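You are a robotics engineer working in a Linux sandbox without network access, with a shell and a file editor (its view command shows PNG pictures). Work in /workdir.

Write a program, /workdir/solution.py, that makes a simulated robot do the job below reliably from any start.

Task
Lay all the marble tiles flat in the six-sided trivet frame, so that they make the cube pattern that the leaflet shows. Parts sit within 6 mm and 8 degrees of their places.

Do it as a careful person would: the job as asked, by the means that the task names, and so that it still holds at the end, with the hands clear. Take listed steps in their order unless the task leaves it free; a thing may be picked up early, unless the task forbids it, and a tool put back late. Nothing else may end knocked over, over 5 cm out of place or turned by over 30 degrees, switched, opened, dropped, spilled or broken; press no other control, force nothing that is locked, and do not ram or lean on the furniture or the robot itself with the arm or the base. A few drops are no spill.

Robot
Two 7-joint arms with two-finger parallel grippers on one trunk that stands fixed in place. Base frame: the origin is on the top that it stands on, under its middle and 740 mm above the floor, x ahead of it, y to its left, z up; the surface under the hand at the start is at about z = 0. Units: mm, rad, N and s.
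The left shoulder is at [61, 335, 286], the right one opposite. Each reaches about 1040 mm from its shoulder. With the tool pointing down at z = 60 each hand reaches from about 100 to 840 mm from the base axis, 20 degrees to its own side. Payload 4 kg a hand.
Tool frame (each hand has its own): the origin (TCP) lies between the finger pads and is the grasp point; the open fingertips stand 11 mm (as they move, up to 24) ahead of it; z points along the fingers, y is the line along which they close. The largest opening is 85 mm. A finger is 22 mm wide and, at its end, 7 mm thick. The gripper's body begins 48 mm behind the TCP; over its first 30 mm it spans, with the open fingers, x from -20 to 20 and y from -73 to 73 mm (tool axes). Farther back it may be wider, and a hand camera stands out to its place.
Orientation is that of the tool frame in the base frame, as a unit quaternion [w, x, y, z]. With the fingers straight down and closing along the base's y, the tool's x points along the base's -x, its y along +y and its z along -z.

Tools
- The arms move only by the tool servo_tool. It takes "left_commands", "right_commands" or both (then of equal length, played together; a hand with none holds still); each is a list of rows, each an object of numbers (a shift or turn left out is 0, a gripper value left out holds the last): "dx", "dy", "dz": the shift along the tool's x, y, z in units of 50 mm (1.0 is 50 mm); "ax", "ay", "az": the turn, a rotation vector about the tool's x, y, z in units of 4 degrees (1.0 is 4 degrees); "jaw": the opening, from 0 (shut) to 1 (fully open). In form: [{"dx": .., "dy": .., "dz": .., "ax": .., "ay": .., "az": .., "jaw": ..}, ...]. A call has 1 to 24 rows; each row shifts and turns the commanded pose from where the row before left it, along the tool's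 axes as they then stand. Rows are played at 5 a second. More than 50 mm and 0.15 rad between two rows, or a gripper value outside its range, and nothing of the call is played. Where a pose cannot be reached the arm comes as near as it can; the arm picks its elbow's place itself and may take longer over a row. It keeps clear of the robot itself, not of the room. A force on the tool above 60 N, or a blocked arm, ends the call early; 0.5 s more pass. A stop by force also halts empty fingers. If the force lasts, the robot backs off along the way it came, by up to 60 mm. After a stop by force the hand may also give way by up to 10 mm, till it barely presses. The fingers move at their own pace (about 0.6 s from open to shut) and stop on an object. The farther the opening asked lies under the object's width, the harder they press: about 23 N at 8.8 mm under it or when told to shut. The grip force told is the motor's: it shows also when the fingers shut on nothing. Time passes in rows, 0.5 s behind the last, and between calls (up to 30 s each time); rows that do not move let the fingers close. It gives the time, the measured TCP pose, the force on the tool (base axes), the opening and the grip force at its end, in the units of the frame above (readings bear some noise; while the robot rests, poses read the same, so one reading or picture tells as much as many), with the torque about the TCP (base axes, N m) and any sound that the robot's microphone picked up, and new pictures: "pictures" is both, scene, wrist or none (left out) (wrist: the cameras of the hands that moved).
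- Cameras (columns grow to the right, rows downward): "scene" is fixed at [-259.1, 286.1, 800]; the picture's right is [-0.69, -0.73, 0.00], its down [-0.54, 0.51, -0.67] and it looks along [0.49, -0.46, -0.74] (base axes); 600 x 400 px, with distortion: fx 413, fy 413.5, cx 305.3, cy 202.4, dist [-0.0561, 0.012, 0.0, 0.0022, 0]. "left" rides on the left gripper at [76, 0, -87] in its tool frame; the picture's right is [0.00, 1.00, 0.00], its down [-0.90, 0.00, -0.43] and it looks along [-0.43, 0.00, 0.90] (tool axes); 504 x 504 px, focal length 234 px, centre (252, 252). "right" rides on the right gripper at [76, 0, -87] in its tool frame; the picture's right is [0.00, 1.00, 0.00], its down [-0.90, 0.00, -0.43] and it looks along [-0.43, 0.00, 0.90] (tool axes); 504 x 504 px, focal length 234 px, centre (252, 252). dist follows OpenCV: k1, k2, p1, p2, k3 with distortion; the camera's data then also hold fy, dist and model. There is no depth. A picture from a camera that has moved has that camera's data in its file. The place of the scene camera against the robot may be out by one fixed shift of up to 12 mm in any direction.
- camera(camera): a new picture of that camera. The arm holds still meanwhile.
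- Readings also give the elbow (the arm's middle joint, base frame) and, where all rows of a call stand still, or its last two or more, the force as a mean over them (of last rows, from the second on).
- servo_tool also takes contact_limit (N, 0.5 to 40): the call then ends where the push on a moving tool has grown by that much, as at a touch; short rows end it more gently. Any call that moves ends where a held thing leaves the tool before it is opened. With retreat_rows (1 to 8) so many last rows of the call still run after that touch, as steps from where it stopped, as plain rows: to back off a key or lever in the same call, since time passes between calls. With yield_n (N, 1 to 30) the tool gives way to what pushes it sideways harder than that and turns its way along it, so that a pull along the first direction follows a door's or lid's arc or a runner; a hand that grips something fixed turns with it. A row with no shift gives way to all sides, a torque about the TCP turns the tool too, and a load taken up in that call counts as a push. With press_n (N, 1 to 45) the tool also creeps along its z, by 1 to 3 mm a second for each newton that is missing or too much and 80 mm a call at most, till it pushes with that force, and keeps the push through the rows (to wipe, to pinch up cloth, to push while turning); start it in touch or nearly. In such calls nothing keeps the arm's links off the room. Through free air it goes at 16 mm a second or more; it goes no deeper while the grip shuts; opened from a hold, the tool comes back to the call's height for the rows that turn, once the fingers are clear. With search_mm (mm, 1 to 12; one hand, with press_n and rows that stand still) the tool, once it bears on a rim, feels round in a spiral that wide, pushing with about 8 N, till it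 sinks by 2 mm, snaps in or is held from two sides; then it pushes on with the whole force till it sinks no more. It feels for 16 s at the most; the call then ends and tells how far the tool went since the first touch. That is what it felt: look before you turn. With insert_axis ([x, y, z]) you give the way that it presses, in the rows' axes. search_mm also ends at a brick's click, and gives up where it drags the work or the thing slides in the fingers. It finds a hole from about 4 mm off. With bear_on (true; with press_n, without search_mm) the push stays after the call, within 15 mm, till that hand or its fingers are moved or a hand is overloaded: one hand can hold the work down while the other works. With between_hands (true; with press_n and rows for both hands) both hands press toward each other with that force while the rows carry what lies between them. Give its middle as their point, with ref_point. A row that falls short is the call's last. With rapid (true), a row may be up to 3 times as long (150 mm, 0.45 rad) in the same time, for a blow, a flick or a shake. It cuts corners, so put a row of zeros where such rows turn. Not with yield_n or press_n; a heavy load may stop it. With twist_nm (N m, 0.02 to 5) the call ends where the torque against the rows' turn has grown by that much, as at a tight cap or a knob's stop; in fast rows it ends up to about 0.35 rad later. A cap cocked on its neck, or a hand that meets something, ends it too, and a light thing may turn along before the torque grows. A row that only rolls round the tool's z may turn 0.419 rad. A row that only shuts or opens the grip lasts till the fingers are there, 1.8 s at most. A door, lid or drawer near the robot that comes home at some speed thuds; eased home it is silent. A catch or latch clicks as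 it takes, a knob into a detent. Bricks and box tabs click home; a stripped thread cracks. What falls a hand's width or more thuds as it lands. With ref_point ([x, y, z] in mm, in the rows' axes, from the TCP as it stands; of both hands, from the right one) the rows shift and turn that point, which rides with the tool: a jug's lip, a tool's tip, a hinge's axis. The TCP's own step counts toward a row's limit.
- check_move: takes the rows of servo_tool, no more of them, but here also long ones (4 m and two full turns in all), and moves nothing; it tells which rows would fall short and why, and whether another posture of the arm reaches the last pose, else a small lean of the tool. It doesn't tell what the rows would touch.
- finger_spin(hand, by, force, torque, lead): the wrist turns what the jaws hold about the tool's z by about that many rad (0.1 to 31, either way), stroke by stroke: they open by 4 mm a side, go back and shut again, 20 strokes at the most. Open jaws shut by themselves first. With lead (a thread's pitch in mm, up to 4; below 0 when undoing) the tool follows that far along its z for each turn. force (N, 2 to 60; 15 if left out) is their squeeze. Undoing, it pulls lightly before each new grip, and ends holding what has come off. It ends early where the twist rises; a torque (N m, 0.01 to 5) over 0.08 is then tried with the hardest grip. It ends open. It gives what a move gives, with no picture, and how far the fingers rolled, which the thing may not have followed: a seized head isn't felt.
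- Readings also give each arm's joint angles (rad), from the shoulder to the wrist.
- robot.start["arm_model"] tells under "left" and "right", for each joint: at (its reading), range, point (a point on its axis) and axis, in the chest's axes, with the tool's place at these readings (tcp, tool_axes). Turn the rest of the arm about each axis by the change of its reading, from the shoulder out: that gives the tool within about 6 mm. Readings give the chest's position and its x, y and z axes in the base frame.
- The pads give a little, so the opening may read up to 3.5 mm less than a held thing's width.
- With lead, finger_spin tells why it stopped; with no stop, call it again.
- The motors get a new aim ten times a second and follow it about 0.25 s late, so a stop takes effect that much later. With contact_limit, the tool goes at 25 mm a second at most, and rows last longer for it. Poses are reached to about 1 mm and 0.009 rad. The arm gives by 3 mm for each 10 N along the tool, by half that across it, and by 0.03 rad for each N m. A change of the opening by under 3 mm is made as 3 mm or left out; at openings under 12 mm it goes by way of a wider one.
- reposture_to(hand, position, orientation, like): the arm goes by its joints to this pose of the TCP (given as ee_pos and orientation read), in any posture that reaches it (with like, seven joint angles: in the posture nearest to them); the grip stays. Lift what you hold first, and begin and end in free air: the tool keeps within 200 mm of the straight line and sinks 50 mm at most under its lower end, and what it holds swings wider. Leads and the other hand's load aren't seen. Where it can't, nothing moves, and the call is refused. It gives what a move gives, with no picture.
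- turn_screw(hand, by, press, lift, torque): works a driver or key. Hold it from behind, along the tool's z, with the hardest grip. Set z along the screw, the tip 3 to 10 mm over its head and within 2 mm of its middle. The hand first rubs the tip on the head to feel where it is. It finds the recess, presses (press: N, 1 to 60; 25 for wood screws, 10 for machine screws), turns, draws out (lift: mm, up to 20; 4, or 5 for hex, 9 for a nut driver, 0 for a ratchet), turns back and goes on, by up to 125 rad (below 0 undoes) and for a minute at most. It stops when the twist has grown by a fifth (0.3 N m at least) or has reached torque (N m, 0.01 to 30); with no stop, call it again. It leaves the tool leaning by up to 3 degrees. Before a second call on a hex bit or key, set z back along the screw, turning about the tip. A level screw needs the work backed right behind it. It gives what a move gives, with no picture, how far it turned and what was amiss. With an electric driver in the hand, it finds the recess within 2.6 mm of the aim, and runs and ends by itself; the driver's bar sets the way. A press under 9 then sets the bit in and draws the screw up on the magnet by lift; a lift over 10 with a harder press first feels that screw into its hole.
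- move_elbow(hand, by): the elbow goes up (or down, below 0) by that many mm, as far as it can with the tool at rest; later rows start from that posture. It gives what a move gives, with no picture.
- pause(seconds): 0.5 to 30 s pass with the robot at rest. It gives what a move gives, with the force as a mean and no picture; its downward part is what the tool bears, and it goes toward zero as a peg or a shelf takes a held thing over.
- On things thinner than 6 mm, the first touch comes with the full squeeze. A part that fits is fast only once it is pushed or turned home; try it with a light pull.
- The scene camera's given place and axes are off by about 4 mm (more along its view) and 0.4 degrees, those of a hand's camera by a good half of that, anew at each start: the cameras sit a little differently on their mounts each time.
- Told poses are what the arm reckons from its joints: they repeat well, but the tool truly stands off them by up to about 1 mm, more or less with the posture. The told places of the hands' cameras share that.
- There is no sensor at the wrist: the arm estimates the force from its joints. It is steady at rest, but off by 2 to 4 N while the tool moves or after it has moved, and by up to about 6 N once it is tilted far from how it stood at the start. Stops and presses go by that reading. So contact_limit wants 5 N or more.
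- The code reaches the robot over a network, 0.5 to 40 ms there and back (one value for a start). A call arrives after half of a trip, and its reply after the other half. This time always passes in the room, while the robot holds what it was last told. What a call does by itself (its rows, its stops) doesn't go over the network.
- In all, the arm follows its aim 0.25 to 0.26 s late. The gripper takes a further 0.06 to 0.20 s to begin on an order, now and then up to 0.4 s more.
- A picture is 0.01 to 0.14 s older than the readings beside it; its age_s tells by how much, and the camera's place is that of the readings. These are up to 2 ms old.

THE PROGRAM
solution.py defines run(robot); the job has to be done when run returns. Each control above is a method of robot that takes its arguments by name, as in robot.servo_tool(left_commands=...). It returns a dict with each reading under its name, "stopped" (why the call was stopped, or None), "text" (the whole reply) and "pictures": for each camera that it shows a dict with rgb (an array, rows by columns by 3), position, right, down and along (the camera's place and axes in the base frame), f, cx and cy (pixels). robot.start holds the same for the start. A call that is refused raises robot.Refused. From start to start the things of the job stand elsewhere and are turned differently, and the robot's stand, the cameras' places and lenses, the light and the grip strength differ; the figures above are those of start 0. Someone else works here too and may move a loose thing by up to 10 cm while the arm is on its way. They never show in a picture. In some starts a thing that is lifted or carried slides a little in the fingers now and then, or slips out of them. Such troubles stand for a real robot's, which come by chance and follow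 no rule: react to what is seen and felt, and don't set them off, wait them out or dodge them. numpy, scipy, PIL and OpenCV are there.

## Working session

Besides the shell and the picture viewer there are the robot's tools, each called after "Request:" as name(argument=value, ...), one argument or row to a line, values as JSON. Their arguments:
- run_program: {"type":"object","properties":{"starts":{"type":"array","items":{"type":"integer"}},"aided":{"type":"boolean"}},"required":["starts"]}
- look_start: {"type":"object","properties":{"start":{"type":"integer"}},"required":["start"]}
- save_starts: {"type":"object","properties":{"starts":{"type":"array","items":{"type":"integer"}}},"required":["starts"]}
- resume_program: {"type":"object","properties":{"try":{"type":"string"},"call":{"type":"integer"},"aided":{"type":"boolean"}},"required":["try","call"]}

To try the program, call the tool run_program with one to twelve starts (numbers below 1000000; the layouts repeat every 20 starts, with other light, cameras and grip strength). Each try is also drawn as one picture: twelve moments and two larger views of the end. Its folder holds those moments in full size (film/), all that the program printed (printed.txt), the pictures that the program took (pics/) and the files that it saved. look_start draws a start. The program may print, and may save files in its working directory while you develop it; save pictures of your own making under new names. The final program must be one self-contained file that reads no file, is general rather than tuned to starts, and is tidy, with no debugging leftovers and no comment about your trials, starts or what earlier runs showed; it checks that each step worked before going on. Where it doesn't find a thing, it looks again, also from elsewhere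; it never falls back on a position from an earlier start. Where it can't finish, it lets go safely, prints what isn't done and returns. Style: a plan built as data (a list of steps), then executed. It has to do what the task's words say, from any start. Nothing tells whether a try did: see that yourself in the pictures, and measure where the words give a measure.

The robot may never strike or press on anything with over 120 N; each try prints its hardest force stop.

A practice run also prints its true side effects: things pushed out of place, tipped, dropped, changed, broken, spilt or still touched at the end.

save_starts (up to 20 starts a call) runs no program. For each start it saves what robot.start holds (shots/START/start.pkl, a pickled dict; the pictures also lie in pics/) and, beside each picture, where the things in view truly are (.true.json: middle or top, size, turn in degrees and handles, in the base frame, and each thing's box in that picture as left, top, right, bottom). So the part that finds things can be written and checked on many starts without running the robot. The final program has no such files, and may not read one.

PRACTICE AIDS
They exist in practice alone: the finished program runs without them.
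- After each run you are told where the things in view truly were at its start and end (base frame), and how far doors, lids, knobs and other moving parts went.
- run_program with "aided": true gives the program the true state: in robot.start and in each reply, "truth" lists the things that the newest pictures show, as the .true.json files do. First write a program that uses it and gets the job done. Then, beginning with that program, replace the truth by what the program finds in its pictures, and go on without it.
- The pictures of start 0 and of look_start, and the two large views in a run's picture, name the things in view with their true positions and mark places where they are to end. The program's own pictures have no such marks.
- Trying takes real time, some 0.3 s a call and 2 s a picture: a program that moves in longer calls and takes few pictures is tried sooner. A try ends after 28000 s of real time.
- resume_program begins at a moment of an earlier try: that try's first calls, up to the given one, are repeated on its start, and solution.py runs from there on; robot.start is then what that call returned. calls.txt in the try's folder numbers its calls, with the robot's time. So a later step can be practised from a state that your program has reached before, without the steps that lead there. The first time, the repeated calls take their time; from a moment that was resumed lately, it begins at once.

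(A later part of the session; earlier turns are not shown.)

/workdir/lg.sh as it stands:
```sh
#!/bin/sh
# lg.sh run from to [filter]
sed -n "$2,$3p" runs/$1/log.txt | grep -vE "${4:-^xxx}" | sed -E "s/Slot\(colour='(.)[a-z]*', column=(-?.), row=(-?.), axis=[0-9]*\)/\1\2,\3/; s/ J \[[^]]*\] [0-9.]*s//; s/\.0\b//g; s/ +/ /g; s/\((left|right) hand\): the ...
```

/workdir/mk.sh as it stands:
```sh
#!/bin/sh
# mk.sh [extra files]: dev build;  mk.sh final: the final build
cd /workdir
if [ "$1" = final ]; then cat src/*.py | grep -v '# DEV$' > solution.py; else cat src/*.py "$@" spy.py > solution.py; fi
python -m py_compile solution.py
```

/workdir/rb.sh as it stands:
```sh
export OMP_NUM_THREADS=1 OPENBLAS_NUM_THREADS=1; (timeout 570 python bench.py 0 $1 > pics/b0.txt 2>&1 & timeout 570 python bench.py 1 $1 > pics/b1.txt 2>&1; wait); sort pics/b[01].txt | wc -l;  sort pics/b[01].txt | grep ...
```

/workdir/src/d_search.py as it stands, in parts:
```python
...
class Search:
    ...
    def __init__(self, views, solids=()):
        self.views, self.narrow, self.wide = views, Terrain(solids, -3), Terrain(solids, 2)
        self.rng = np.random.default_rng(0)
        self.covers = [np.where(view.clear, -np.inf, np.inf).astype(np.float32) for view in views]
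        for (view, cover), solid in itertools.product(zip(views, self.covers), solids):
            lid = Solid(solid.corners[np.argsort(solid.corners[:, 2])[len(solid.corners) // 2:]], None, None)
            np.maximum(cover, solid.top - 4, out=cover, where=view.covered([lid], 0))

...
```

```bash
cd /workdir && cat spy.py inj.py ev.py lh.sh t16.py
```

```text
# ---------------------------------------------------------------- development only
import pickle as _pickle, time as _time, builtins as _b
_OUT = open('log.txt', 'w'); LOG = []
np.set_printoptions(suppress=True, linewidth=200)
STATE = dict(slot=None, hit=[])
def print(*a):
    if ':' not in a[0] or 'Not done' in a[0]: _b.print(*a)
def note(*a):
    _b.print(*a, file=_OUT, flush=True)
    if a[0] == 'FILL': STATE['slot'] = a[1]
    if a[0] == 'MISHAP' and 'slipped' not in str(a[2]):
        STATE['bad'] = STATE.get('bad', 0) + 1 + 2 * ('gripped' in str(a[2]) or 'is seen' in str(a[2]))
        if STATE['bad'] > 11: raise RuntimeError('too many mishaps')
def tp(t): return shift(*t['centre']) @ turn(z=t['yaw'])
def truly(robot, P):
    return min([t for t in robot.truth or [] if 'marble' in t['name']] or [dict(centre=[0, 0, 0], tilt=0, yaw=0)], key=lambda t: np.linalg.norm(t['centre'] - P[:3, 3]))
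INJECT = globals().get('INJECT', 0)
class Spy:
    def inject(s, kw):
        c = 'left' if 'left_commands' in kw else 'right'; rows = kw[c + '_commands']; L = s.last
        if not (INJECT and 36 < L[c + '_gripper_width'] < 40) or 'jaw' in rows[0] or STATE['slot'] in STATE['hit']: return None
        w, x, y, z = L[c + '_orientation']; P = shift(*L[c + '_ee_pos']); P[:3, :3] = Rotation.from_quat([x, y, z, w]).as_matrix(); P0 = P; ks = []
        F = [k[1] for k in s.known if k[0] == 'trive'][-1]; others = [t['centre'] for t in s.truth if 'marble' in t['name'] and apart(tp(t), P0) > 25]
        for k, row in enumerate(rows):
            P = P @ motion(np.array([row.get(n, 0) for n in ('dx', 'dy', 'dz', 'ax', 'ay', 'az')]) * [50, 50, 50, 4, 4, 4])
            if (apart(P, shift(*F)) < 115 or any(apart(P, shift(*o)) < 40 for o in others)) and P[2, 3] > 60: ks.append(k)
        if not ks or s.rng.random() > INJECT * (0.6 if 'contact_limit' in kw else 1): return None
        k = s.rng.choice(ks); STATE['hit'].append(STATE['slot']); f = s.rng.uniform(.3, 1)
        rows = rows[:k] + [{n: v * f for n, v in rows[k].items()}]; rows[-1]['jaw'] = .65
        r = dict(s.r.servo_tool(**{c + '_commands': rows})); r[c + '_gripper_width'] = 0.0; r['stopped'] = 'INJECTED'; note('INJECTED')
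        return r
    def __init__(s, robot):
        s.r, s.start, s.Refused, s.last, s.tag, s.truth, s.n = robot, robot.start, robot.Refused, robot.start, '', None, 0
        s.known = []; s.rng = np.random.default_rng(int(robot.start['pictures']['left']['rgb'].sum()))
    def __getattr__(s, name):
        def call(**kw):
            t = _time.time(); r = (name == 'servo_tool' and s.inject(kw)) or getattr(s.r, name)(**kw); s.n += 1
            if name == 'camera':
                c = kw['camera']; w, x, y, z = s.last[c + '_orientation']
                P = shift(*s.last[c + '_ee_pos']); P[:3, :3] = Rotation.from_quat([x, y, z, w]).as_matrix()
                s.truth = r.get('truth')
                LOG.append(dict(tag=s.tag, hand=c, pose=P, opening=s.last[c + '_gripper_width'], pic=r['pictures'][c], truth=s.truth))
                odd = [(t['name'][:5], t['centre'], t['yaw'], t['tilt']) for t in s.truth or [] if ('marble' in t['name'] or 'frame' in t['name'])]
                new = [o for o in odd if not any(o[0] == k[0] and np.abs(np.subtract(o[1], k[1])).max() < 1.5 for k in s.known)]; s.known += new
                note(f'   #{s.n} pic {len(LOG) - 1}', *new[:3])
            elif name == 'check_move':
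                note(f'   #{s.n} check', r['text'][:230].replace('\n', ' '))
            else:
                s.last = r; c = kw.get('hand') or ('left' if 'left_commands' in kw else 'right')
                extra = [l[:200] for l in r['text'].split('\n') if not l.startswith(('left_', 'right_', 'time_s', 'chest')) and 'joints allow' not in l]
                note(f'   #{s.n}', c[0], r['time_s'], r[c + '_ee_pos'], 'F', r[c + '_wrist_force'], 'w', r[c + '_gripper_width'], 'J', np.round(r[c + '_joint angles'], 1), f'{_time.time() - t:.1f}s', *extra)
            return r
        return call
_run = run
def run(robot):
    try: _run(Spy(robot))
    finally: _pickle.dump(LOG, open('log.pkl', 'wb'))
INJECT = 0.65
import sys,re,glob
for f in sorted(glob.glob(f'runs/{sys.argv[1]}*/log.txt')):
    out=[];cur=None
    for n,l in enumerate(open(f),1):
        if l.startswith('FILL'):
            k=l
            if k!=cur: cur=k; out.append(f"\n  [{n}]{l.split(chr(39))[1][0]}{','.join(re.findall(r'-?[0-9]+',l)[:2])}:")
        elif l.startswith('PICK'): m=re.search(r'tilt (\d+)',l); out.append('P'+(m[1] if m[1]!='0' else ''))
        elif l.startswith('PUSH'): out.append('push')
        elif l.startswith('PUT'): out.append('put')
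        elif l.startswith('INJ'): out.append('INJ')
        elif l.startswith('survey'): out.append('survey')
        elif l.startswith('MISHAP'):
            for key,s in (('slipped','slip'),('was sent','!go'),('gripped','!nogrip'),('lie flat','!flat'),('was seen','!gone'),('two sides','!width'),('is seen','!none'),('frame isn','!frame'),('into its','!insert'),('blocked','!blocked'),('stuck','!stuck'),('','!'+l[7:60].strip())):
                if key in l:
                    if not(s=='slip' and out[-1]=='INJ'): out.append(s)
                    break
    lines=[x for x in ' '.join(out).split('\n') if not re.fullmatch(r'\s*\S+: P( INJ| slip)?( P\d*| push)?\s*',x) and x.strip()!='survey']
    print(f.split('/')[1],'inj',out.count('INJ'),'slips',out.count('slip'),*[x[:170] for x in lines[:int(sys.argv[2]) if len(sys.argv)>2 else 6]],sep=' |')
./lg.sh $1 $2 $3 ' pic [0-9]+$|^   #[0-9]+ [lr] .*w 8[45]|shows.* 0\.[789][0-9]* [wgb]|check every|frame support 0.[6789]' | awk '!/cand/||++n<=2{print} !/cand/{n=0}'
exec(open('dev.py').read())
import sys,os
NOTES=[]
def note(*a): NOTES.append(a)
for run in sorted(sum((glob.glob(f'runs/{a}*') for a in sys.argv[1:]),[])):
    if not os.path.exists(run+'/log.pkl'): continue
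    log=loadlog(run)[:8]; views=[l['view']() for l in log]; T=Table(); NOTES.clear(); t0=time.time()
    tr={(t['name'],tuple(t['centre'])):t for l in log for t in l['truth']}.values()
    T.leaflet=find_leaflet(views); T.follow_frame(views); T.add_missing(views,(WHOLE_TABLE,.5,20))
    L=[shift(*t['centre'][:2])@turn(z=wrap(t['yaw']+90,180))@shift(-96.5) for t in tr if 'leaflet' in t['name']][0]
    C=[(min(np.linalg.norm(n[1]-t['centre']) for t in tr if 'marble' in t['name'])<6,n) for n in NOTES if n[0]=='   cand']
    print(run,'leaf',(NOTES[0][1]-L[:2,3]).round(),NOTES[0][3],'missing',dict(T.missing()),'least',np.sort([n[3]+n[4] for g,n in C if g])[:3],'shares',np.sort([n[6].max() if n[5]!='black' else n[6][2] for g,n in C if g])[:2],'ph',[(n[1].round().tolist(),round(float(n[3]+n[4]),2),n[5]) for g,n in C if not g and n[3]+n[4]>.85],round(time.time()-t0),flush=True)
    del log
```

```bash
cd /workdir && ./mk.sh && (OMP_NUM_THREADS=1 timeout 560 python t16.py 009 011 012 2>&1 | sed 's/np.float64//g; s/np.float32//g' | cut -c1-220)
```

```text
runs/009_start0 leaf [-1.  1.] 0.76 missing {} least [1.05 1.13 1.13] shares [0.99 0.99] ph [] 16
runs/009_start1 leaf [ 1. -0.] 0.73 missing {} least [1.25 1.25 1.27] shares [0.97 0.97] ph [([270.0, -180.0, 26.0], 0.94, 'green')] 16
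runs/009_start3 leaf [0. 0.] 0.73 missing {} least [1.24 1.24 1.29] shares [0.99 0.99] ph [] 15
runs/009_start8 leaf [1. 2.] 0.91 missing {} least [1.31 1.34 1.34] shares [0.95 0.95] ph [] 16
runs/011_start10 leaf [ 1. -1.] 0.82 missing {} least [1.24 1.25 1.25] shares [0.95 0.95] ph [([276.0, 364.0, 17.0], 0.99, 'green')] 16
runs/011_start12 leaf [ 2. -2.] 0.96 missing {} least [1.22 1.22 1.22] shares [0.99 0.99] ph [([422.0, 211.0, 22.0], 1.09, 'white'), ([421.0, 212.0, 26.0], 0.98, 'white')] 16
runs/011_start2 leaf [0. 1.] 0.92 missing {} least [1.03 1.24 1.24] shares [1. 1.] ph [([447.0, 368.0, 9.0], 0.9, 'green')] 18
runs/011_start4 leaf [-2.  2.] 0.77 missing {} least [1.13 1.13 1.15] shares [0.99 0.99] ph [] 17
runs/011_start5 leaf [-0.  1.] 0.84 missing {} least [1.18 1.21 1.22] shares [0.91 0.91] ph [] 17
runs/011_start9 leaf [ 1. -1.] 0.74 missing {} least [1.   1.23 1.23] shares [0.99 0.99] ph [] 16
runs/012_start13 leaf [ 1. -0.] 0.74 missing {} least [1.29 1.29 1.31] shares [0.96 0.96] ph [([192.0, -234.0, 25.0], 0.98, 'green')] 16
runs/012_start15 leaf [ 1. -2.] 0.78 missing {} least [1.23 1.23 1.23] shares [0.99 0.99] ph [] 16
runs/012_start22 leaf [2. 0.] 0.87 missing {} least [1.29 1.3  1.3 ] shares [0.98 0.98] ph [] 17
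runs/012_start24 leaf [0. 1.] 0.87 missing {} least [1.18 1.18 1.19] shares [0.96 0.96] ph [([217.0, 320.0, 9.0], 1.01, 'green')] 17
runs/012_start25 leaf [ 1. -1.] 0.85 missing {} least [1.26 1.27 1.28] shares [0.89 0.89] ph [] 16
runs/012_start29 leaf [ 1. -0.] 0.97 missing {} least [1.25 1.25 1.27] shares [0.99 0.99] ph [] 16
```

Request:
run_program(
  starts=[16,17,19,20,21,23,26,27,28,30,31,32],
  aided=true,
)

```text
start 16: the program ran to its end; ended at 334 s after 230 calls; force stops 0; side effects: none; picture: runs/013_start16/film.png
truly, at the start (base frame, mm): trivet frame middle [227.0, 93.0, 16.0], turned -90.0 degrees; white marble tile middle [235.0, 367.0, 17.0], turned -85.0 degrees; white marble tile middle [236.0, 257.0, 17.0], turned -86.0 degrees; white marble tile middle [309.0, 242.0, 17.0], turned -103.0 degrees; green marble tile middle [160.0, 367.0, 17.0], turned -93.0 degrees; green marble tile middle [133.0, -93.0, 17.0], turned 122.0 degrees; green marble tile middle [320.0, -250.0, 17.0], turned -5.0 degrees; green marble tile middle [334.0, 388.0, 17.0], turned -30.0 degrees; black marble tile middle [159.0, -194.0, 17.0], turned 89.0 degrees; black marble tile middle [161.0, 257.0, 17.0], turned -89.0 degrees; black marble tile middle [242.0, -115.0, 17.0], turned -63.0 degrees; black marble tile middle [320.0, -100.0, 17.0], turned -86.0 degrees; trivet leaflet middle [536.0, 118.0, 133.0], turned -101.0 degrees; second tile board middle [245.0, -155.0, 4.0], turned -90.0 degrees; first tile board middle [235.0, 312.0, 4.0], turned -90.0 degrees
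truly, at the end (base frame, mm): trivet frame middle [227.0, 93.0, 16.0], turned -90.0 degrees; white marble tile middle [159.0, 93.0, 23.0], turned -89.0 degrees; white marble tile middle [228.0, 55.0, 23.0], turned -90.0 degrees; white marble tile middle [227.0, 132.0, 23.0], turned -90.0 degrees; green marble tile middle [194.0, 75.0, 23.0], turned -150.0 degrees; green marble tile middle [193.0, 152.0, 23.0], turned -150.0 degrees; green marble tile middle [260.0, 113.0, 23.0], turned 30.0 degrees; green marble tile middle [260.0, 36.0, 23.0], turned 30.0 degrees; black marble tile middle [194.0, 114.0, 23.0], turned 149.0 degrees; black marble tile middle [194.0, 35.0, 23.0], turned -30.0 degrees; black marble tile middle [261.0, 75.0, 23.0], turned -30.0 degrees; black marble tile middle [260.0, 152.0, 23.0], turned -30.0 degrees; first tile board middle [235.0, 312.0, 4.0], turned -90.0 degrees; second tile board middle [245.0, -155.0, 4.0], turned -90.0 degrees
All tiles lie in the frame in the cube pattern.

start 17: the program ran to its end; ended at 341 s after 245 calls; force stops 0; side effects: none; picture: runs/013_start17/film.png
truly, at the start (base frame, mm): trivet frame middle [364.0, -24.0, 16.0], turned -90.0 degrees; white marble tile middle [345.0, 270.0, 17.0], turned -85.0 degrees; white marble tile middle [345.0, 160.0, 17.0], turned -86.0 degrees; white marble tile middle [420.0, 160.0, 17.0], turned -90.0 degrees; green marble tile middle [270.0, 270.0, 17.0], turned -93.0 degrees; green marble tile middle [254.0, -177.0, 17.0], turned 52.0 degrees; green marble tile middle [301.0, -271.0, 17.0], turned -9.0 degrees; green marble tile middle [441.0, 315.0, 17.0], turned 45.0 degrees; black marble tile middle [416.0, -338.0,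 17.0], turned 127.0 degrees; black marble tile middle [270.0, 160.0, 17.0], turned -89.0 degrees; black marble tile middle [346.0, -186.0, 17.0], turned -84.0 degrees; black marble tile middle [429.0, -177.0, 17.0], turned -66.0 degrees; first tile board middle [345.0, 215.0, 4.0], turned -90.0 degrees; trivet leaflet middle [665.0, 67.0, 133.0], turned -87.0 degrees; second tile board middle [345.0, -241.0, 4.0], turned -91.0 degrees
truly, at the end (base frame, mm): trivet frame middle [364.0, -24.0, 16.0], turned -90.0 degrees; white marble tile middle [296.0, -23.0, 23.0], turned -91.0 degrees; white marble tile middle [364.0, 15.0, 23.0], turned -90.0 degrees; white marble tile middle [364.0, -61.0, 23.0], turned -90.0 degrees; green marble tile middle [331.0, -43.0, 23.0], turned -150.0 degrees; green marble tile middle [397.0, -82.0, 23.0], turned 29.0 degrees; green marble tile middle [398.0, -4.0, 23.0], turned 30.0 degrees; green marble tile middle [330.0, 33.0, 23.0], turned 30.0 degrees; black marble tile middle [330.0, -82.0, 23.0], turned 150.0 degrees; black marble tile middle [331.0, -5.0, 23.0], turned -30.0 degrees; black marble tile middle [398.0, -43.0, 23.0], turned -30.0 degrees; black marble tile middle [398.0, 35.0, 23.0], turned -30.0 degrees; second tile board middle [345.0, -241.0, 4.0], turned -91.0 degrees; first tile board middle [345.0, 215.0, 4.0], turned -90.0 degrees
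All tiles lie in the frame in the cube pattern.

start 19: the program ran to its end; ended at 354 s after 233 calls; force stops 0; side effects: none; picture: runs/013_start19/film.png
truly, at the start (base frame, mm): trivet frame middle [295.0, -6.0, 16.0], turned -90.0 degrees; white marble tile middle [295.0, 270.0, 17.0], turned -86.0 degrees; white marble tile middle [295.0, 160.0, 17.0], turned -86.0 degrees; white marble tile middle [370.0, 160.0, 17.0], turned -90.0 degrees; green marble tile middle [215.0, 288.0, 17.0], turned -171.0 degrees; green marble tile middle [223.0, -242.0, 17.0], turned 108.0 degrees; green marble tile middle [195.0, -357.0, 17.0], turned 119.0 degrees; green marble tile middle [393.0, 247.0, 17.0], turned 175.0 degrees; black marble tile middle [317.0, -359.0, 17.0], turned -87.0 degrees; black marble tile middle [220.0, 160.0, 17.0], turned -89.0 degrees; black marble tile middle [385.0, -317.0, 17.0], turned -176.0 degrees; black marble tile middle [361.0, -175.0, 17.0], turned -11.0 degrees; trivet leaflet middle [571.0, -40.0, 133.0], turned -99.0 degrees; first tile board middle [295.0, 215.0, 4.0], turned -90.0 degrees; second tile board middle [294.0, -271.0, 4.0], turned -86.0 degrees
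truly, at the end (base frame, mm): trivet frame middle [295.0, -6.0, 16.0], turned -90.0 degrees; white marble tile middle [227.0, -6.0, 23.0], turned -90.0 degrees; white marble tile middle [295.0, 33.0, 23.0], turned -90.0 degrees; white marble tile middle [296.0, -45.0, 23.0], turned -90.0 degrees; green marble tile middle [261.0, 53.0, 23.0], turned -149.0 degrees; green marble tile middle [329.0, -64.0, 23.0], turned -149.0 degrees; green marble tile middle [261.0, -26.0, 23.0], turned 30.0 degrees; green marble tile middle [327.0, 14.0, 23.0], turned -150.0 degrees; black marble tile middle [262.0, 13.0, 23.0], turned -29.0 degrees; black marble tile middle [261.0, -64.0, 23.0], turned -30.0 degrees; black marble tile middle [328.0, -24.0, 23.0], turned 150.0 degrees; black marble tile middle [327.0, 53.0, 23.0], turned -30.0 degrees; second tile board middle [294.0, -271.0, 4.0], turned -86.0 degrees; first tile board middle [295.0, 215.0, 4.0], turned -90.0 degrees
All tiles lie in the frame in the cube pattern.

start 20: the program crashed; ended at 995 s after 452 calls; force stops 0; side effects: none; picture: runs/013_start20/film.png
truly, at the start (base frame, mm): trivet frame middle [260.0, -60.0, 16.0], turned -94.0 degrees; white marble tile middle [244.0, 216.0, 17.0], turned -85.0 degrees; white marble tile middle [244.0, 106.0, 17.0], turned -86.0 degrees; white marble tile middle [319.0, 106.0, 17.0], turned -90.0 degrees; green marble tile middle [165.0, 246.0, 17.0], turned -84.0 degrees; green marble tile middle [184.0, -416.0, 17.0], turned -131.0 degrees; green marble tile middle [164.0, -333.0, 17.0], turned 10.0 degrees; green marble tile middle [333.0, 237.0, 17.0], turned 43.0 degrees; black marble tile middle [286.0, -403.0, 17.0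], turned -16.0 degrees; black marble tile middle [155.0, 124.0, 17.0], turned -14.0 degrees; black marble tile middle [141.0, -218.0, 17.0], turned -56.0 degrees; black marble tile middle [320.0, -250.0, 17.0], turned -86.0 degrees; trivet leaflet middle [527.0, -88.0, 133.0], turned -79.0 degrees; second tile board middle [245.0, -305.0, 4.0], turned -90.0 degrees; first tile board middle [244.0, 161.0, 4.0], turned -90.0 degrees
truly, at the end (base frame, mm): trivet frame middle [260.0, -60.0, 16.0], turned -94.0 degrees; white marble tile middle [258.0, -99.0, 23.0], turned -94.0 degrees; white marble tile middle [244.0, 106.0, 17.0], turned -86.0 degrees; white marble tile middle [263.0, -22.0, 23.0], turned -94.0 degrees; green marble tile middle [226.0, -77.0, 23.0], turned -154.0 degrees; green marble tile middle [231.0, 0.0, 23.0], turned -155.0 degrees; green marble tile middle [291.0, -120.0, 23.0], turned 26.0 degrees; green marble tile middle [295.0, -44.0, 23.0], turned 26.0 degrees; black marble tile middle [293.0, -82.0, 23.0], turned -34.0 degrees; black marble tile middle [155.0, 124.0, 17.0], turned -14.0 degrees; black marble tile middle [229.0, -39.0, 23.0], turned -34.0 degrees; black marble tile middle [298.0, -5.0, 23.0], turned -35.0 degrees; second tile board middle [245.0, -305.0, 4.0], turned -90.0 degrees; first tile board middle [244.0, 161.0, 4.0], turned -90.0 degrees
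Traceback (most recent call last):
  File "solution.py", line 1437, in run
    step.act()
    ~~~~~~~~^^
  File "solution.py", line 1386, in fill
    raise Mishap(f"no {slot.colour} tile is seen")
<run_path>.Mishap: no black tile is seen

During handling of the above exception, another exception occurred:

Traceback (most recent call last):
  File "solution.py", line 1500, in run
    try: _run(Spy(robot))
         ~~~~^^^^^^^^^^^^
  File "solution.py", line 1440, in run
    note('MISHAP', step.name, trouble)  # DEV
    ~~~~^^^^^^^^^^^^^^^^^^^^^^^^^^^^^^
  File "solution.py", line 1457, in note
    if STATE['bad'] > 11: raise RuntimeError('too many mishaps')
                          ^^^^^^^^^^^^^^^^^^^^^^^^^^^^^^^^^^^^^^
RuntimeError: too many mishaps

start 21: the program ran to its end; ended at 403 s after 268 calls; force stops 0; side effects: none; picture: runs/013_start21/film.png
truly, at the start (base frame, mm): trivet frame middle [295.0, 25.0, 16.0], turned -91.0 degrees; white marble tile middle [295.0, 320.0, 17.0], turned -85.0 degrees; white marble tile middle [295.0, 210.0, 17.0], turned -86.0 degrees; white marble tile middle [356.0, 201.0, 17.0], turned -89.0 degrees; green marble tile middle [220.0, 320.0, 17.0], turned -93.0 degrees; green marble tile middle [268.0, -180.0, 17.0], turned 76.0 degrees; green marble tile middle [185.0, -292.0, 17.0], turned -164.0 degrees; green marble tile middle [393.0, 308.0, 17.0], turned -173.0 degrees; black marble tile middle [290.0, -303.0, 17.0], turned 75.0 degrees; black marble tile middle [186.0, 187.0, 17.0], turned 13.0 degrees; black marble tile middle [351.0, -166.0, 17.0], turned -42.0 degrees; black marble tile middle [385.0, -253.0, 17.0], turned -11.0 degrees; trivet leaflet middle [558.0, 108.0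, 133.0], turned -86.0 degrees; second tile board middle [295.0, -205.0, 4.0], turned -90.0 degrees; first tile board middle [295.0, 265.0, 4.0], turned -90.0 degrees
truly, at the end (base frame, mm): trivet frame middle [295.0, 25.0, 16.0], turned -91.0 degrees; white marble tile middle [228.0, 27.0, 23.0], turned -92.0 degrees; white marble tile middle [298.0, 63.0, 23.0], turned -91.0 degrees; white marble tile middle [295.0, -13.0, 23.0], turned -91.0 degrees; green marble tile middle [262.0, 7.0, 23.0], turned -151.0 degrees; green marble tile middle [330.0, 43.0, 23.0], turned 29.0 degrees; green marble tile middle [266.0, 85.0, 23.0], turned -152.0 degrees; green marble tile middle [328.0, -34.0, 23.0], turned 29.0 degrees; black marble tile middle [261.0, -32.0, 23.0], turned 148.0 degrees; black marble tile middle [263.0, 45.0, 23.0], turned -31.0 degrees; black marble tile middle [330.0, 83.0, 23.0], turned -31.0 degrees; black marble tile middle [328.0, 5.0, 23.0], turned -31.0 degrees; first tile board middle [295.0, 265.0, 4.0], turned -90.0 degrees; second tile board middle [295.0, -205.0, 4.0], turned -90.0 degrees
All tiles lie in the frame in the cube pattern.

start 23: the program ran to its end; ended at 318 s after 215 calls; force stops 0; side effects: none; picture: runs/013_start23/film.png
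truly, at the start (base frame, mm): trivet frame middle [201.0, 24.0, 16.0], turned 83.0 degrees; white marble tile middle [245.0, 320.0, 17.0], turned -85.0 degrees; white marble tile middle [245.0, 210.0, 17.0], turned -86.0 degrees; white marble tile middle [320.0, 210.0, 17.0], turned -90.0 degrees; green marble tile middle [170.0, 320.0, 17.0], turned -93.0 degrees; green marble tile middle [137.0, -144.0, 17.0], turned -102.0 degrees; green marble tile middle [172.0, -308.0, 17.0], turned 14.0 degrees; green marble tile middle [338.0, 359.0, 17.0], turned -20.0 degrees; black marble tile middle [266.0, -282.0, 17.0], turned 77.0 degrees; black marble tile middle [245.0, -150.0, 17.0], turned -83.0 degrees; black marble tile middle [164.0, -232.0, 17.0], turned 172.0 degrees; trivet leaflet middle [503.0, 26.0, 133.0], turned -88.0 degrees; first tile board middle [245.0, 265.0, 4.0], turned -90.0 degrees; second tile board middle [245.0, -205.0, 4.0], turned -90.0 degrees
truly, at the end (base frame, mm): trivet frame middle [201.0, 24.0, 16.0], turned 83.0 degrees; white marble tile middle [206.0, 63.0, 23.0], turned -98.0 degrees; white marble tile middle [196.0, -14.0, 23.0], turned -98.0 degrees; green marble tile middle [236.0, 39.0, 23.0], turned 22.0 degrees; green marble tile middle [228.0, -37.0, 23.0], turned -157.0 degrees; green marble tile middle [176.0, 85.0, 23.0], turned 24.0 degrees; green marble tile middle [165.0, 9.0, 23.0], turned 23.0 degrees; black marble tile middle [170.0, 46.0, 23.0], turned 142.0 degrees; black marble tile middle [242.0, 78.0, 23.0], turned 143.0 degrees; black marble tile middle [160.0, -30.0, 23.0], turned -37.0 degrees; black marble tile middle [232.0, 0.0, 23.0], turned 143.0 degrees; first tile board middle [245.0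, 265.0, 4.0], turned -90.0 degrees; second tile board middle [245.0, -205.0, 4.0], turned -90.0 degrees
truly, parts that move: brown carton left wall turns from 90 (shut) to 0 (open) degrees: 2 at the start, 2 to 2 on the way, 2 at the end
All tiles lie in the frame in the cube pattern.

start 26: the program ran to its end; ended at 358 s after 249 calls; force stops 0; side effects: none; picture: runs/013_start26/film.png
truly, at the start (base frame, mm): trivet frame middle [283.0, -11.0, 16.0], turned -87.0 degrees; white marble tile middle [292.0, 275.0, 17.0], turned -87.0 degrees; white marble tile middle [290.0, 165.0, 17.0], turned -87.0 degrees; white marble tile middle [365.0, 163.0, 17.0], turned -92.0 degrees; green marble tile middle [214.0, 303.0, 17.0], turned -45.0 degrees; green marble tile middle [220.0, -200.0, 17.0], turned -93.0 degrees; green marble tile middle [191.0, -305.0, 17.0], turned 107.0 degrees; green marble tile middle [358.0, 327.0, 17.0], turned 82.0 degrees; black marble tile middle [374.0, -200.0, 17.0], turned 22.0 degrees; black marble tile middle [218.0, 148.0, 17.0], turned -102.0 degrees; black marble tile middle [289.0, -167.0, 17.0], turned 88.0 degrees; black marble tile middle [355.0, -311.0, 17.0], turned -89.0 degrees; trivet leaflet middle [552.0, 10.0, 133.0], turned -89.0 degrees; first tile board middle [291.0, 220.0, 4.0], turned -91.0 degrees; second tile board middle [295.0, -255.0, 4.0], turned -90.0 degrees
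truly, at the end (base frame, mm): trivet frame middle [283.0, -11.0, 16.0], turned -87.0 degrees; white marble tile middle [216.0, -14.0, 23.0], turned -87.0 degrees; white marble tile middle [282.0, 28.0, 23.0], turned -87.0 degrees; white marble tile middle [287.0, -50.0, 23.0], turned -87.0 degrees; green marble tile middle [247.0, 46.0, 23.0], turned 33.0 degrees; green marble tile middle [320.0, -68.0, 23.0], turned -147.0 degrees; green marble tile middle [253.0, -32.0, 23.0], turned 33.0 degrees; green marble tile middle [316.0, 10.0, 23.0], turned 33.0 degrees; black marble tile middle [314.0, 49.0, 23.0], turned -27.0 degrees; black marble tile middle [254.0, -70.0, 23.0], turned -27.0 degrees; black marble tile middle [318.0, -28.0, 23.0], turned 153.0 degrees; black marble tile middle [250.0, 7.0, 23.0], turned -27.0 degrees; second tile board middle [295.0, -255.0, 4.0], turned -90.0 degrees; first tile board middle [291.0, 220.0, 4.0], turned -91.0 degrees
All tiles lie in the frame in the cube pattern.

start 27: the program ran to its end; ended at 295 s after 204 calls; force stops 0; side effects: none; picture: runs/013_start27/film.png
truly, at the start (base frame, mm): trivet frame middle [344.0, -58.0, 16.0], turned -90.0 degrees; white marble tile middle [349.0, 275.0, 17.0], turned 101.0 degrees; white marble tile middle [335.0, 106.0, 17.0], turned 89.0 degrees; white marble tile middle [420.0, 110.0, 17.0], turned -90.0 degrees; green marble tile middle [269.0, 258.0, 17.0], turned 102.0 degrees; green marble tile middle [437.0, -357.0, 17.0], turned 158.0 degrees; green marble tile middle [260.0, -372.0, 17.0], turned -95.0 degrees; green marble tile middle [436.0, 242.0, 17.0], turned -37.0 degrees; black marble tile middle [335.0, -374.0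, 17.0], turned -91.0 degrees; black marble tile middle [250.0, 77.0, 17.0], turned -26.0 degrees; black marble tile middle [265.0, -232.0, 17.0], turned 127.0 degrees; black marble tile middle [425.0, -260.0, 17.0], turned -87.0 degrees; trivet leaflet middle [581.0, -74.0, 133.0], turned -91.0 degrees; second tile board middle [336.0, -319.0, 4.0], turned -91.0 degrees; first tile board middle [345.0, 165.0, 4.0], turned -90.0 degrees
truly, at the end (base frame, mm): trivet frame middle [344.0, -58.0, 16.0], turned -90.0 degrees; white marble tile middle [276.0, -58.0, 23.0], turned 90.0 degrees; white marble tile middle [345.0, -19.0, 23.0], turned 90.0 degrees; white marble tile middle [345.0, -96.0, 23.0], turned -90.0 degrees; green marble tile middle [378.0, -117.0, 23.0], turned 30.0 degrees; green marble tile middle [378.0, -38.0, 23.0], turned -150.0 degrees; green marble tile middle [311.0, -76.0, 23.0], turned 30.0 degrees; green marble tile middle [310.0, 0.0, 23.0], turned 30.0 degrees; black marble tile middle [378.0, -77.0, 23.0], turned -30.0 degrees; black marble tile middle [310.0, -116.0, 23.0], turned -30.0 degrees; black marble tile middle [311.0, -38.0, 23.0], turned 150.0 degrees; black marble tile middle [377.0, 0.0, 23.0], turned -30.0 degrees; second tile board middle [336.0, -319.0, 4.0], turned -91.0 degrees; first tile board middle [345.0, 165.0, 4.0], turned -90.0 degrees
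All tiles lie in the frame in the cube pattern.

start 28: the program ran to its end; ended at 278 s after 199 calls; force stops 0; side effects: none; picture: runs/013_start28/film.png
truly, at the start (base frame, mm): trivet frame middle [245.0, 42.0, 16.0], turned 96.0 degrees; white marble tile middle [295.0, 320.0, 17.0], turned -86.0 degrees; white marble tile middle [295.0, 210.0, 17.0], turned -86.0 degrees; white marble tile middle [370.0, 210.0, 17.0], turned -90.0 degrees; green marble tile middle [220.0, 320.0, 17.0], turned -93.0 degrees; green marble tile middle [199.0, -146.0, 17.0], turned -86.0 degrees; green marble tile middle [204.0, -239.0, 17.0], turned 16.0 degrees; green marble tile middle [391.0, 314.0, 17.0], turned 49.0 degrees; black marble tile middle [287.0, -246.0, 17.0], turned -83.0 degrees; black marble tile middle [220.0, 210.0, 17.0], turned -89.0 degrees; black marble tile middle [344.0, -116.0, 17.0], turned 69.0 degrees; black marble tile middle [364.0, -240.0, 17.0], turned 38.0 degrees; trivet leaflet middle [603.0, 119.0, 133.0], turned -84.0 degrees; first tile board middle [295.0, 265.0, 4.0], turned -90.0 degrees; second tile board middle [280.0, -192.0, 4.0], turned -83.0 degrees
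truly, at the end (base frame, mm): trivet frame middle [245.0, 42.0, 16.0], turned 96.0 degrees; white marble tile middle [312.0, 49.0, 23.0], turned -84.0 degrees; white marble tile middle [249.0, 5.0, 23.0], turned -84.0 degrees; white marble tile middle [241.0, 81.0, 23.0], turned -84.0 degrees; green marble tile middle [276.0, 66.0, 23.0], turned -144.0 degrees; green marble tile middle [285.0, -11.0, 23.0], turned -144.0 degrees; green marble tile middle [205.0, 97.0, 23.0], turned 36.0 degrees; green marble tile middle [214.0, 19.0, 23.0], turned 36.0 degrees; black marble tile middle [274.0, 104.0, 23.0], turned -25.0 degrees; black marble tile middle [210.0, 58.0, 23.0], turned -24.0 degrees; black marble tile middle [219.0, -19.0, 23.0], turned -24.0 degrees; black marble tile middle [280.0, 26.0, 23.0], turned -24.0 degrees; first tile board middle [295.0, 265.0, 4.0], turned -90.0 degrees; second tile board middle [280.0, -192.0, 4.0], turned -83.0 degrees
All tiles lie in the frame in the cube pattern.

start 30: the program ran to its end; ended at 291 s after 210 calls; force stops 0; side effects: none; picture: runs/013_start30/film.png
truly, at the start (base frame, mm): trivet frame middle [355.0, 30.0, 16.0], turned -87.0 degrees; white marble tile middle [343.0, 267.0, 17.0], turned -13.0 degrees; white marble tile middle [345.0, 185.0, 17.0], turned -86.0 degrees; white marble tile middle [420.0, 210.0, 17.0], turned -90.0 degrees; green marble tile middle [267.0, 368.0, 17.0], turned -172.0 degrees; green marble tile middle [263.0, -159.0, 17.0], turned -90.0 degrees; green marble tile middle [235.0, -251.0, 17.0], turned 101.0 degrees; green marble tile middle [420.0, 320.0, 17.0], turned -91.0 degrees; black marble tile middle [348.0, -237.0, 17.0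], turned 12.0 degrees; black marble tile middle [245.0, 206.0, 17.0], turned -64.0 degrees; black marble tile middle [338.0, -155.0, 17.0], turned -80.0 degrees; black marble tile middle [413.0, -150.0, 17.0], turned -82.0 degrees; first tile board middle [345.0, 265.0, 4.0], turned -90.0 degrees; second tile board middle [342.0, -210.0, 4.0], turned -86.0 degrees; trivet leaflet middle [626.0, 98.0, 133.0], turned -94.0 degrees
truly, at the end (base frame, mm): trivet frame middle [355.0, 30.0, 16.0], turned -87.0 degrees; white marble tile middle [357.0, -8.0, 23.0], turned -87.0 degrees; white marble tile middle [353.0, 69.0, 23.0], turned -87.0 degrees; white marble tile middle [288.0, 27.0, 23.0], turned -87.0 degrees; green marble tile middle [322.0, 9.0, 23.0], turned -147.0 degrees; green marble tile middle [386.0, 51.0, 23.0], turned -147.0 degrees; green marble tile middle [318.0, 87.0, 23.0], turned 33.0 degrees; green marble tile middle [391.0, -26.0, 23.0], turned -147.0 degrees; black marble tile middle [385.0, 90.0, 23.0], turned -27.0 degrees; black marble tile middle [324.0, -29.0, 23.0], turned -27.0 degrees; black marble tile middle [320.0, 49.0, 23.0], turned -27.0 degrees; black marble tile middle [389.0, 13.0, 23.0], turned -27.0 degrees; first tile board middle [345.0, 265.0, 4.0], turned -90.0 degrees; second tile board middle [342.0, -210.0, 4.0], turned -86.0 degrees
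All tiles lie in the frame in the cube pattern.

start 31: the program ran to its end; ended at 320 s after 229 calls; force stops 0; side effects: none; picture: runs/013_start31/film.png
truly, at the start (base frame, mm): trivet frame middle [358.0, -40.0, 16.0], turned -91.0 degrees; white marble tile middle [345.0, 270.0, 17.0], turned -85.0 degrees; white marble tile middle [345.0, 160.0, 17.0], turned -86.0 degrees; white marble tile middle [420.0, 160.0, 17.0], turned -90.0 degrees; green marble tile middle [270.0, 270.0, 17.0], turned -93.0 degrees; green marble tile middle [245.0, -211.0, 17.0], turned 17.0 degrees; green marble tile middle [288.0, -367.0, 17.0], turned -83.0 degrees; green marble tile middle [445.0, 333.0, 16.0], turned -114.0 degrees; black marble tile middle [423.0, -325.0, 17.0], turned -111.0 degrees; black marble tile middle [266.0, 141.0, 17.0], turned -18.0 degrees; black marble tile middle [345.0, -200.0, 17.0], turned -83.0 degrees; black marble tile middle [420.0, -200.0, 17.0], turned -86.0 degrees; trivet leaflet middle [641.0, 46.0, 133.0], turned -83.0 degrees; first tile board middle [345.0, 215.0, 4.0], turned -90.0 degrees; second tile board middle [345.0, -255.0, 4.0], turned -90.0 degrees
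truly, at the end (base frame, mm): trivet frame middle [358.0, -40.0, 16.0], turned -91.0 degrees; white marble tile middle [290.0, -38.0, 23.0], turned -91.0 degrees; white marble tile middle [359.0, -1.0, 23.0], turned -91.0 degrees; white marble tile middle [357.0, -78.0, 23.0], turned -91.0 degrees; green marble tile middle [392.0, -21.0, 23.0], turned -151.0 degrees; green marble tile middle [389.0, -99.0, 23.0], turned 30.0 degrees; green marble tile middle [326.0, -56.0, 23.0], turned 29.0 degrees; green marble tile middle [325.0, 20.0, 23.0], turned -151.0 degrees; black marble tile middle [323.0, -98.0, 23.0], turned -31.0 degrees; black marble tile middle [325.0, -18.0, 23.0], turned -31.0 degrees; black marble tile middle [392.0, -60.0, 23.0], turned -32.0 degrees; black marble tile middle [392.0, 17.0, 23.0], turned -30.0 degrees; second tile board middle [345.0, -255.0, 4.0], turned -90.0 degrees; first tile board middle [345.0, 215.0, 4.0], turned -90.0 degrees
All tiles lie in the frame in the cube pattern.

start 32: the program ran to its end; ended at 312 s after 219 calls; force stops 0; side effects: none; picture: runs/013_start32/film.png
truly, at the start (base frame, mm): trivet frame middle [334.0, 14.0, 16.0], turned -87.0 degrees; white marble tile middle [345.0, 320.0, 17.0], turned -86.0 degrees; white marble tile middle [345.0, 210.0, 17.0], turned -86.0 degrees; white marble tile middle [420.0, 210.0, 17.0], turned -90.0 degrees; green marble tile middle [270.0, 320.0, 17.0], turned -93.0 degrees; green marble tile middle [270.0, -150.0, 17.0], turned -93.0 degrees; green marble tile middle [237.0, -286.0, 17.0], turned 153.0 degrees; green marble tile middle [444.0, 320.0, 17.0], turned 98.0 degrees; black marble tile middle [439.0, -259.0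, 17.0], turned 179.0 degrees; black marble tile middle [274.0, 172.0, 17.0], turned -68.0 degrees; black marble tile middle [348.0, -208.0, 17.0], turned -99.0 degrees; black marble tile middle [330.0, -314.0, 17.0], turned -99.0 degrees; trivet leaflet middle [633.0, 89.0, 133.0], turned -96.0 degrees; first tile board middle [345.0, 265.0, 4.0], turned -90.0 degrees; second tile board middle [345.0, -205.0, 4.0], turned -90.0 degrees
truly, at the end (base frame, mm): trivet frame middle [334.0, 14.0, 16.0], turned -87.0 degrees; white marble tile middle [267.0, 11.0, 23.0], turned -87.0 degrees; white marble tile middle [332.0, 53.0, 23.0], turned -87.0 degrees; white marble tile middle [337.0, -24.0, 23.0], turned -87.0 degrees; green marble tile middle [298.0, 70.0, 23.0], turned -146.0 degrees; green marble tile middle [367.0, 35.0, 23.0], turned -146.0 degrees; green marble tile middle [302.0, -7.0, 23.0], turned -147.0 degrees; green marble tile middle [371.0, -42.0, 23.0], turned 33.0 degrees; black marble tile middle [369.0, -3.0, 23.0], turned 153.0 degrees; black marble tile middle [365.0, 75.0, 23.0], turned -27.0 degrees; black marble tile middle [300.0, 32.0, 23.0], turned -26.0 degrees; black marble tile middle [304.0, -46.0, 23.0], turned -27.0 degrees; first tile board middle [345.0, 265.0, 4.0], turned -90.0 degrees; second tile board middle [345.0, -205.0, 4.0], turned -90.0 degrees
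All tiles lie in the frame in the cube pattern.
```

```bash
cd /workdir && python ev.py 013 8
```

```text
013_start16 |inj |0 |slips |0 |  [79]g-1,1: P !gone P  |  [285]g1,-1: P put P 
013_start17 |inj |0 |slips |0 |  [100]b1,1: P !insert put P 
013_start19 |inj |0 |slips |1 |  [135]g3,1: P !gone P slip P 
013_start20 |inj |0 |slips |0 |survey survey  |  [94]b-3,1: P survey  |  [160]g-1,1: P survey  |  [224]b1,1: P survey  |  [293]g3,1: P survey  |  [504]b3,-1: P36 !gone P11 !width survey !none survey !none survey !none survey !none
013_start21 |inj |0 |slips |2 |  [125]g3,1: P slip P74 put P 
013_start23 |inj |0 |slips |0 |  [283]b3,-1: P15 put P 
013_start26 |inj |0 |slips |0 |  [325]w0,-2: P !insert put P
013_start27 |inj |0 |slips |0
013_start28 |inj |0 |slips |0
013_start30 |inj |0 |slips |0 |  [176]w2,0: P !gone P 
013_start31 |inj |0 |slips |0 |  [265]g-3,-1: P15 
013_start32 |inj |0 |slips |0
```

View /workdir/runs/013_start23/film.png

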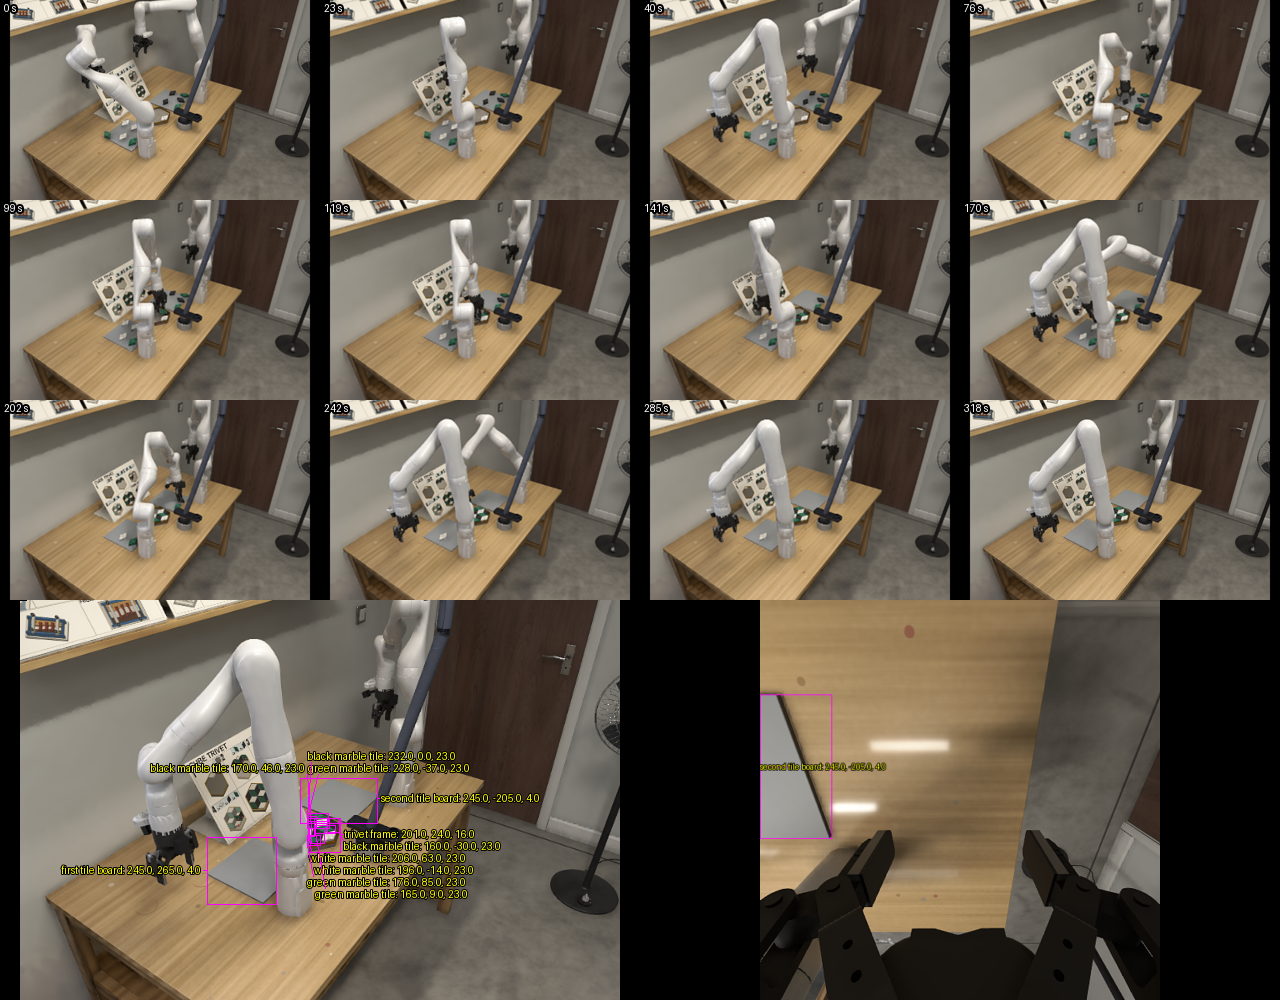

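```bash
cd /workdir && grep -n "white" runs/013_start23/log.txt | grep pic | tail -2 | cut -c1-200; cat lg.sh; grep -nE "^survey|cand|leaflet" runs/013_start20/log.txt | sed -n 1,50p | sed 's/np.float64//g; s/np.float32//g' | cut -c1-200
```

```text
342:   #203 pic 63 ('white', [268.0, 14.0, 30.0], -97.0, 0)
347:   #206 pic 64 ('white', [268.0, 14.0, 23.0], -98.0, 0)
#!/bin/sh
# lg.sh run from to [filter]
sed -n "$2,$3p" runs/$1/log.txt | grep -vE "${4:-^xxx}" | sed -E "s/Slot\(colour='(.)[a-z]*', column=(-?.), row=(-?.), axis=[0-9]*\)/\1\2,\3/; s/ J \[[^]]*\] [0-9.]*s//; s/\.0\b//g; s/ +/ /g; s/\((left|right) hand\): the force on the tool changed.*/TOUCH/; s/, / /g" | cut -c1-${W:-150}
26:   leaflet [ 433. -106.] 10.7 0.73
29:   cand [245.3 215.5  16.9] 0 0.64 0.83 white [1. 0. 0.]
30:   cand [245.3 215.5  16.9] 0 0.64 0.83 white [1. 0. 0.]
31:   cand [244.9 105.4  16.9] 0 0.63 0.8 white [1. 0. 0.]
32:   cand [244.9 105.4  16.9] 0 0.63 0.8 white [1. 0. 0.]
33:   cand [ 287.1 -403.8   16.7] 0 0.63 0.81 black [0. 0. 1.]
34:   cand [166.2 245.1  16.7] 0 0.62 0.84 green [0. 1. 0.]
35:   cand [166.2 245.1  16.7] 0 0.62 0.83 green [0. 1. 0.]
36:   cand [ 287.1 -403.8   16.7] 0 0.62 0.81 black [0. 0. 1.]
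37:   cand [ 185.1 -416.8   16.8] 0 0.61 0.85 green [0. 1. 0.]
38:   cand [ 185.1 -416.8   16.8] 0 0.61 0.85 green [0. 1. 0.]
39:   cand [319.7 105.1  17. ] 0 0.6 0.75 white [1. 0. 0.]
40:   cand [319.7 105.1  17. ] 0 0.6 0.75 white [1. 0. 0.]
41:   cand [ 141.6 -218.8   16.8] 0 0.56 0.76 black [0.94 0.   1.  ]
42:   cand [ 141.6 -218.8   16.8] 0 0.56 0.76 black [0.94 0.   1.  ]
43:   cand [ 165.  -334.    16.8] 0 0.54 0.75 green [0. 1. 0.]
44:   cand [ 165.  -334.    16.8] 0 0.54 0.75 green [0. 1. 0.]
45:   cand [334.4 235.9  16.9] 0 0.52 0.78 green [0.54 1.   0.  ]
46:   cand [334.4 235.9  16.9] 0 0.52 0.78 green [0.54 1.   0.  ]
47:   cand [ 320.9 -250.8   16.7] 0 0.51 0.75 black [0.94 0.   1.  ]
48:   cand [ 320.9 -250.8   16.7] 0 0.51 0.75 black [0.95 0.   1.  ]
49:   cand [155.5 123.5  16.6] 0 0.49 0.78 None [0.   0.   0.78]
50:   cand [155.6 123.5  16.6] 0 0.49 0.78 None [0.   0.   0.78]
51:   cand [155.5 123.5  16.6] 0 0.49 0.78 None [0.   0.   0.78]
52:   cand [155.5 123.5  16.6] 0 0.49 0.78 None [0.   0.   0.78]
53:survey [('white', [245.0, 216.0, 17.0]), ('green', [166.0, 245.0, 17.0]), ('green', [185.0, -417.0, 17.0]), ('black', [287.0, -404.0, 17.0]), ('white', [245.0, 105.0, 17.0]), ('white', [320.0, 105.
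64:   cand [155.5 122.6  17.1] 0 0.35 0.77 None [0.82 0.   0.5 ]
65:   cand [155.5 122.6  17.1] 0 0.34 0.77 None [0.82 0.   0.5 ]
87:   leaflet [ 434. -107.] 10.7 0.8
89:   cand [155.7 123.1  16.5] 0 0.5 0.76 None [0.   0.   0.78]
90:   cand [155.7 123.1  16.5] 0 0.5 0.76 None [0.   0.   0.78]
91:   cand [155.7 123.1  16.5] 0 0.49 0.76 None [0.   0.   0.78]
92:   cand [155.7 123.1  16.5] 0 0.49 0.76 None [0.   0.   0.78]
93:survey [('white', [245.0, 216.0, 17.0]), ('green', [166.0, 245.0, 17.0]), ('green', [185.0, -417.0, 17.0]), ('black', [287.0, -404.0, 17.0]), ('white', [245.0, 105.0, 17.0]), ('white', [320.0, 105.
128:   cand [155.6 123.5  16.9] 0 0.45 0.79 None [0.   0.   0.49]
129:   cand [155.6 123.5  16.9] 0 0.45 0.79 None [0.   0.   0.49]
153:   leaflet [ 433. -107.] 10.8 0.84
155:   cand [155.6 123.3  16.6] 0 0.51 0.75 None [0.   0.   0.76]
156:   cand [155.6 123.3  16.6] 0 0.51 0.75 None [0.   0.   0.76]
157:   cand [155.6 123.3  16.6] 0 0.51 0.75 None [0.   0.   0.76]
158:   cand [155.6 123.3  16.6] 0 0.51 0.75 None [0.   0.   0.76]
159:survey [('white', [245.0, 216.0, 17.0]), ('green', [166.0, 245.0, 17.0]), ('green', [185.0, -417.0, 17.0]), ('black', [287.0, -404.0, 17.0]), ('white', [245.0, 105.0, 17.0]), ('white', [320.0, 105
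217:   leaflet [ 433. -106.] 10.7 0.81
219:   cand [155.2 123.6  16.6] 0 0.49 0.68 None [0.   0.   0.78]
220:   cand [155.2 123.6  16.6] 0 0.49 0.68 None [0.   0.   0.78]
221:   cand [155.2 123.6  16.6] 0 0.49 0.68 None [0.   0.   0.78]
222:   cand [155.2 123.6  16.6] 0 0.49 0.68 None [0.   0.   0.78]
223:survey [('white', [245.0, 216.0, 17.0]), ('green', [166.0, 245.0, 17.0]), ('green', [185.0, -417.0, 17.0]), ('black', [287.0, -404.0, 17.0]), ('white', [245.0, 105.0, 17.0]), ('white', [320.0, 105
286:   leaflet [ 433. -106.] 10.7 0.81
288:   cand [155.6 123.4  16.7] 0 0.5 0.74 None [0.   0.   0.81]
```

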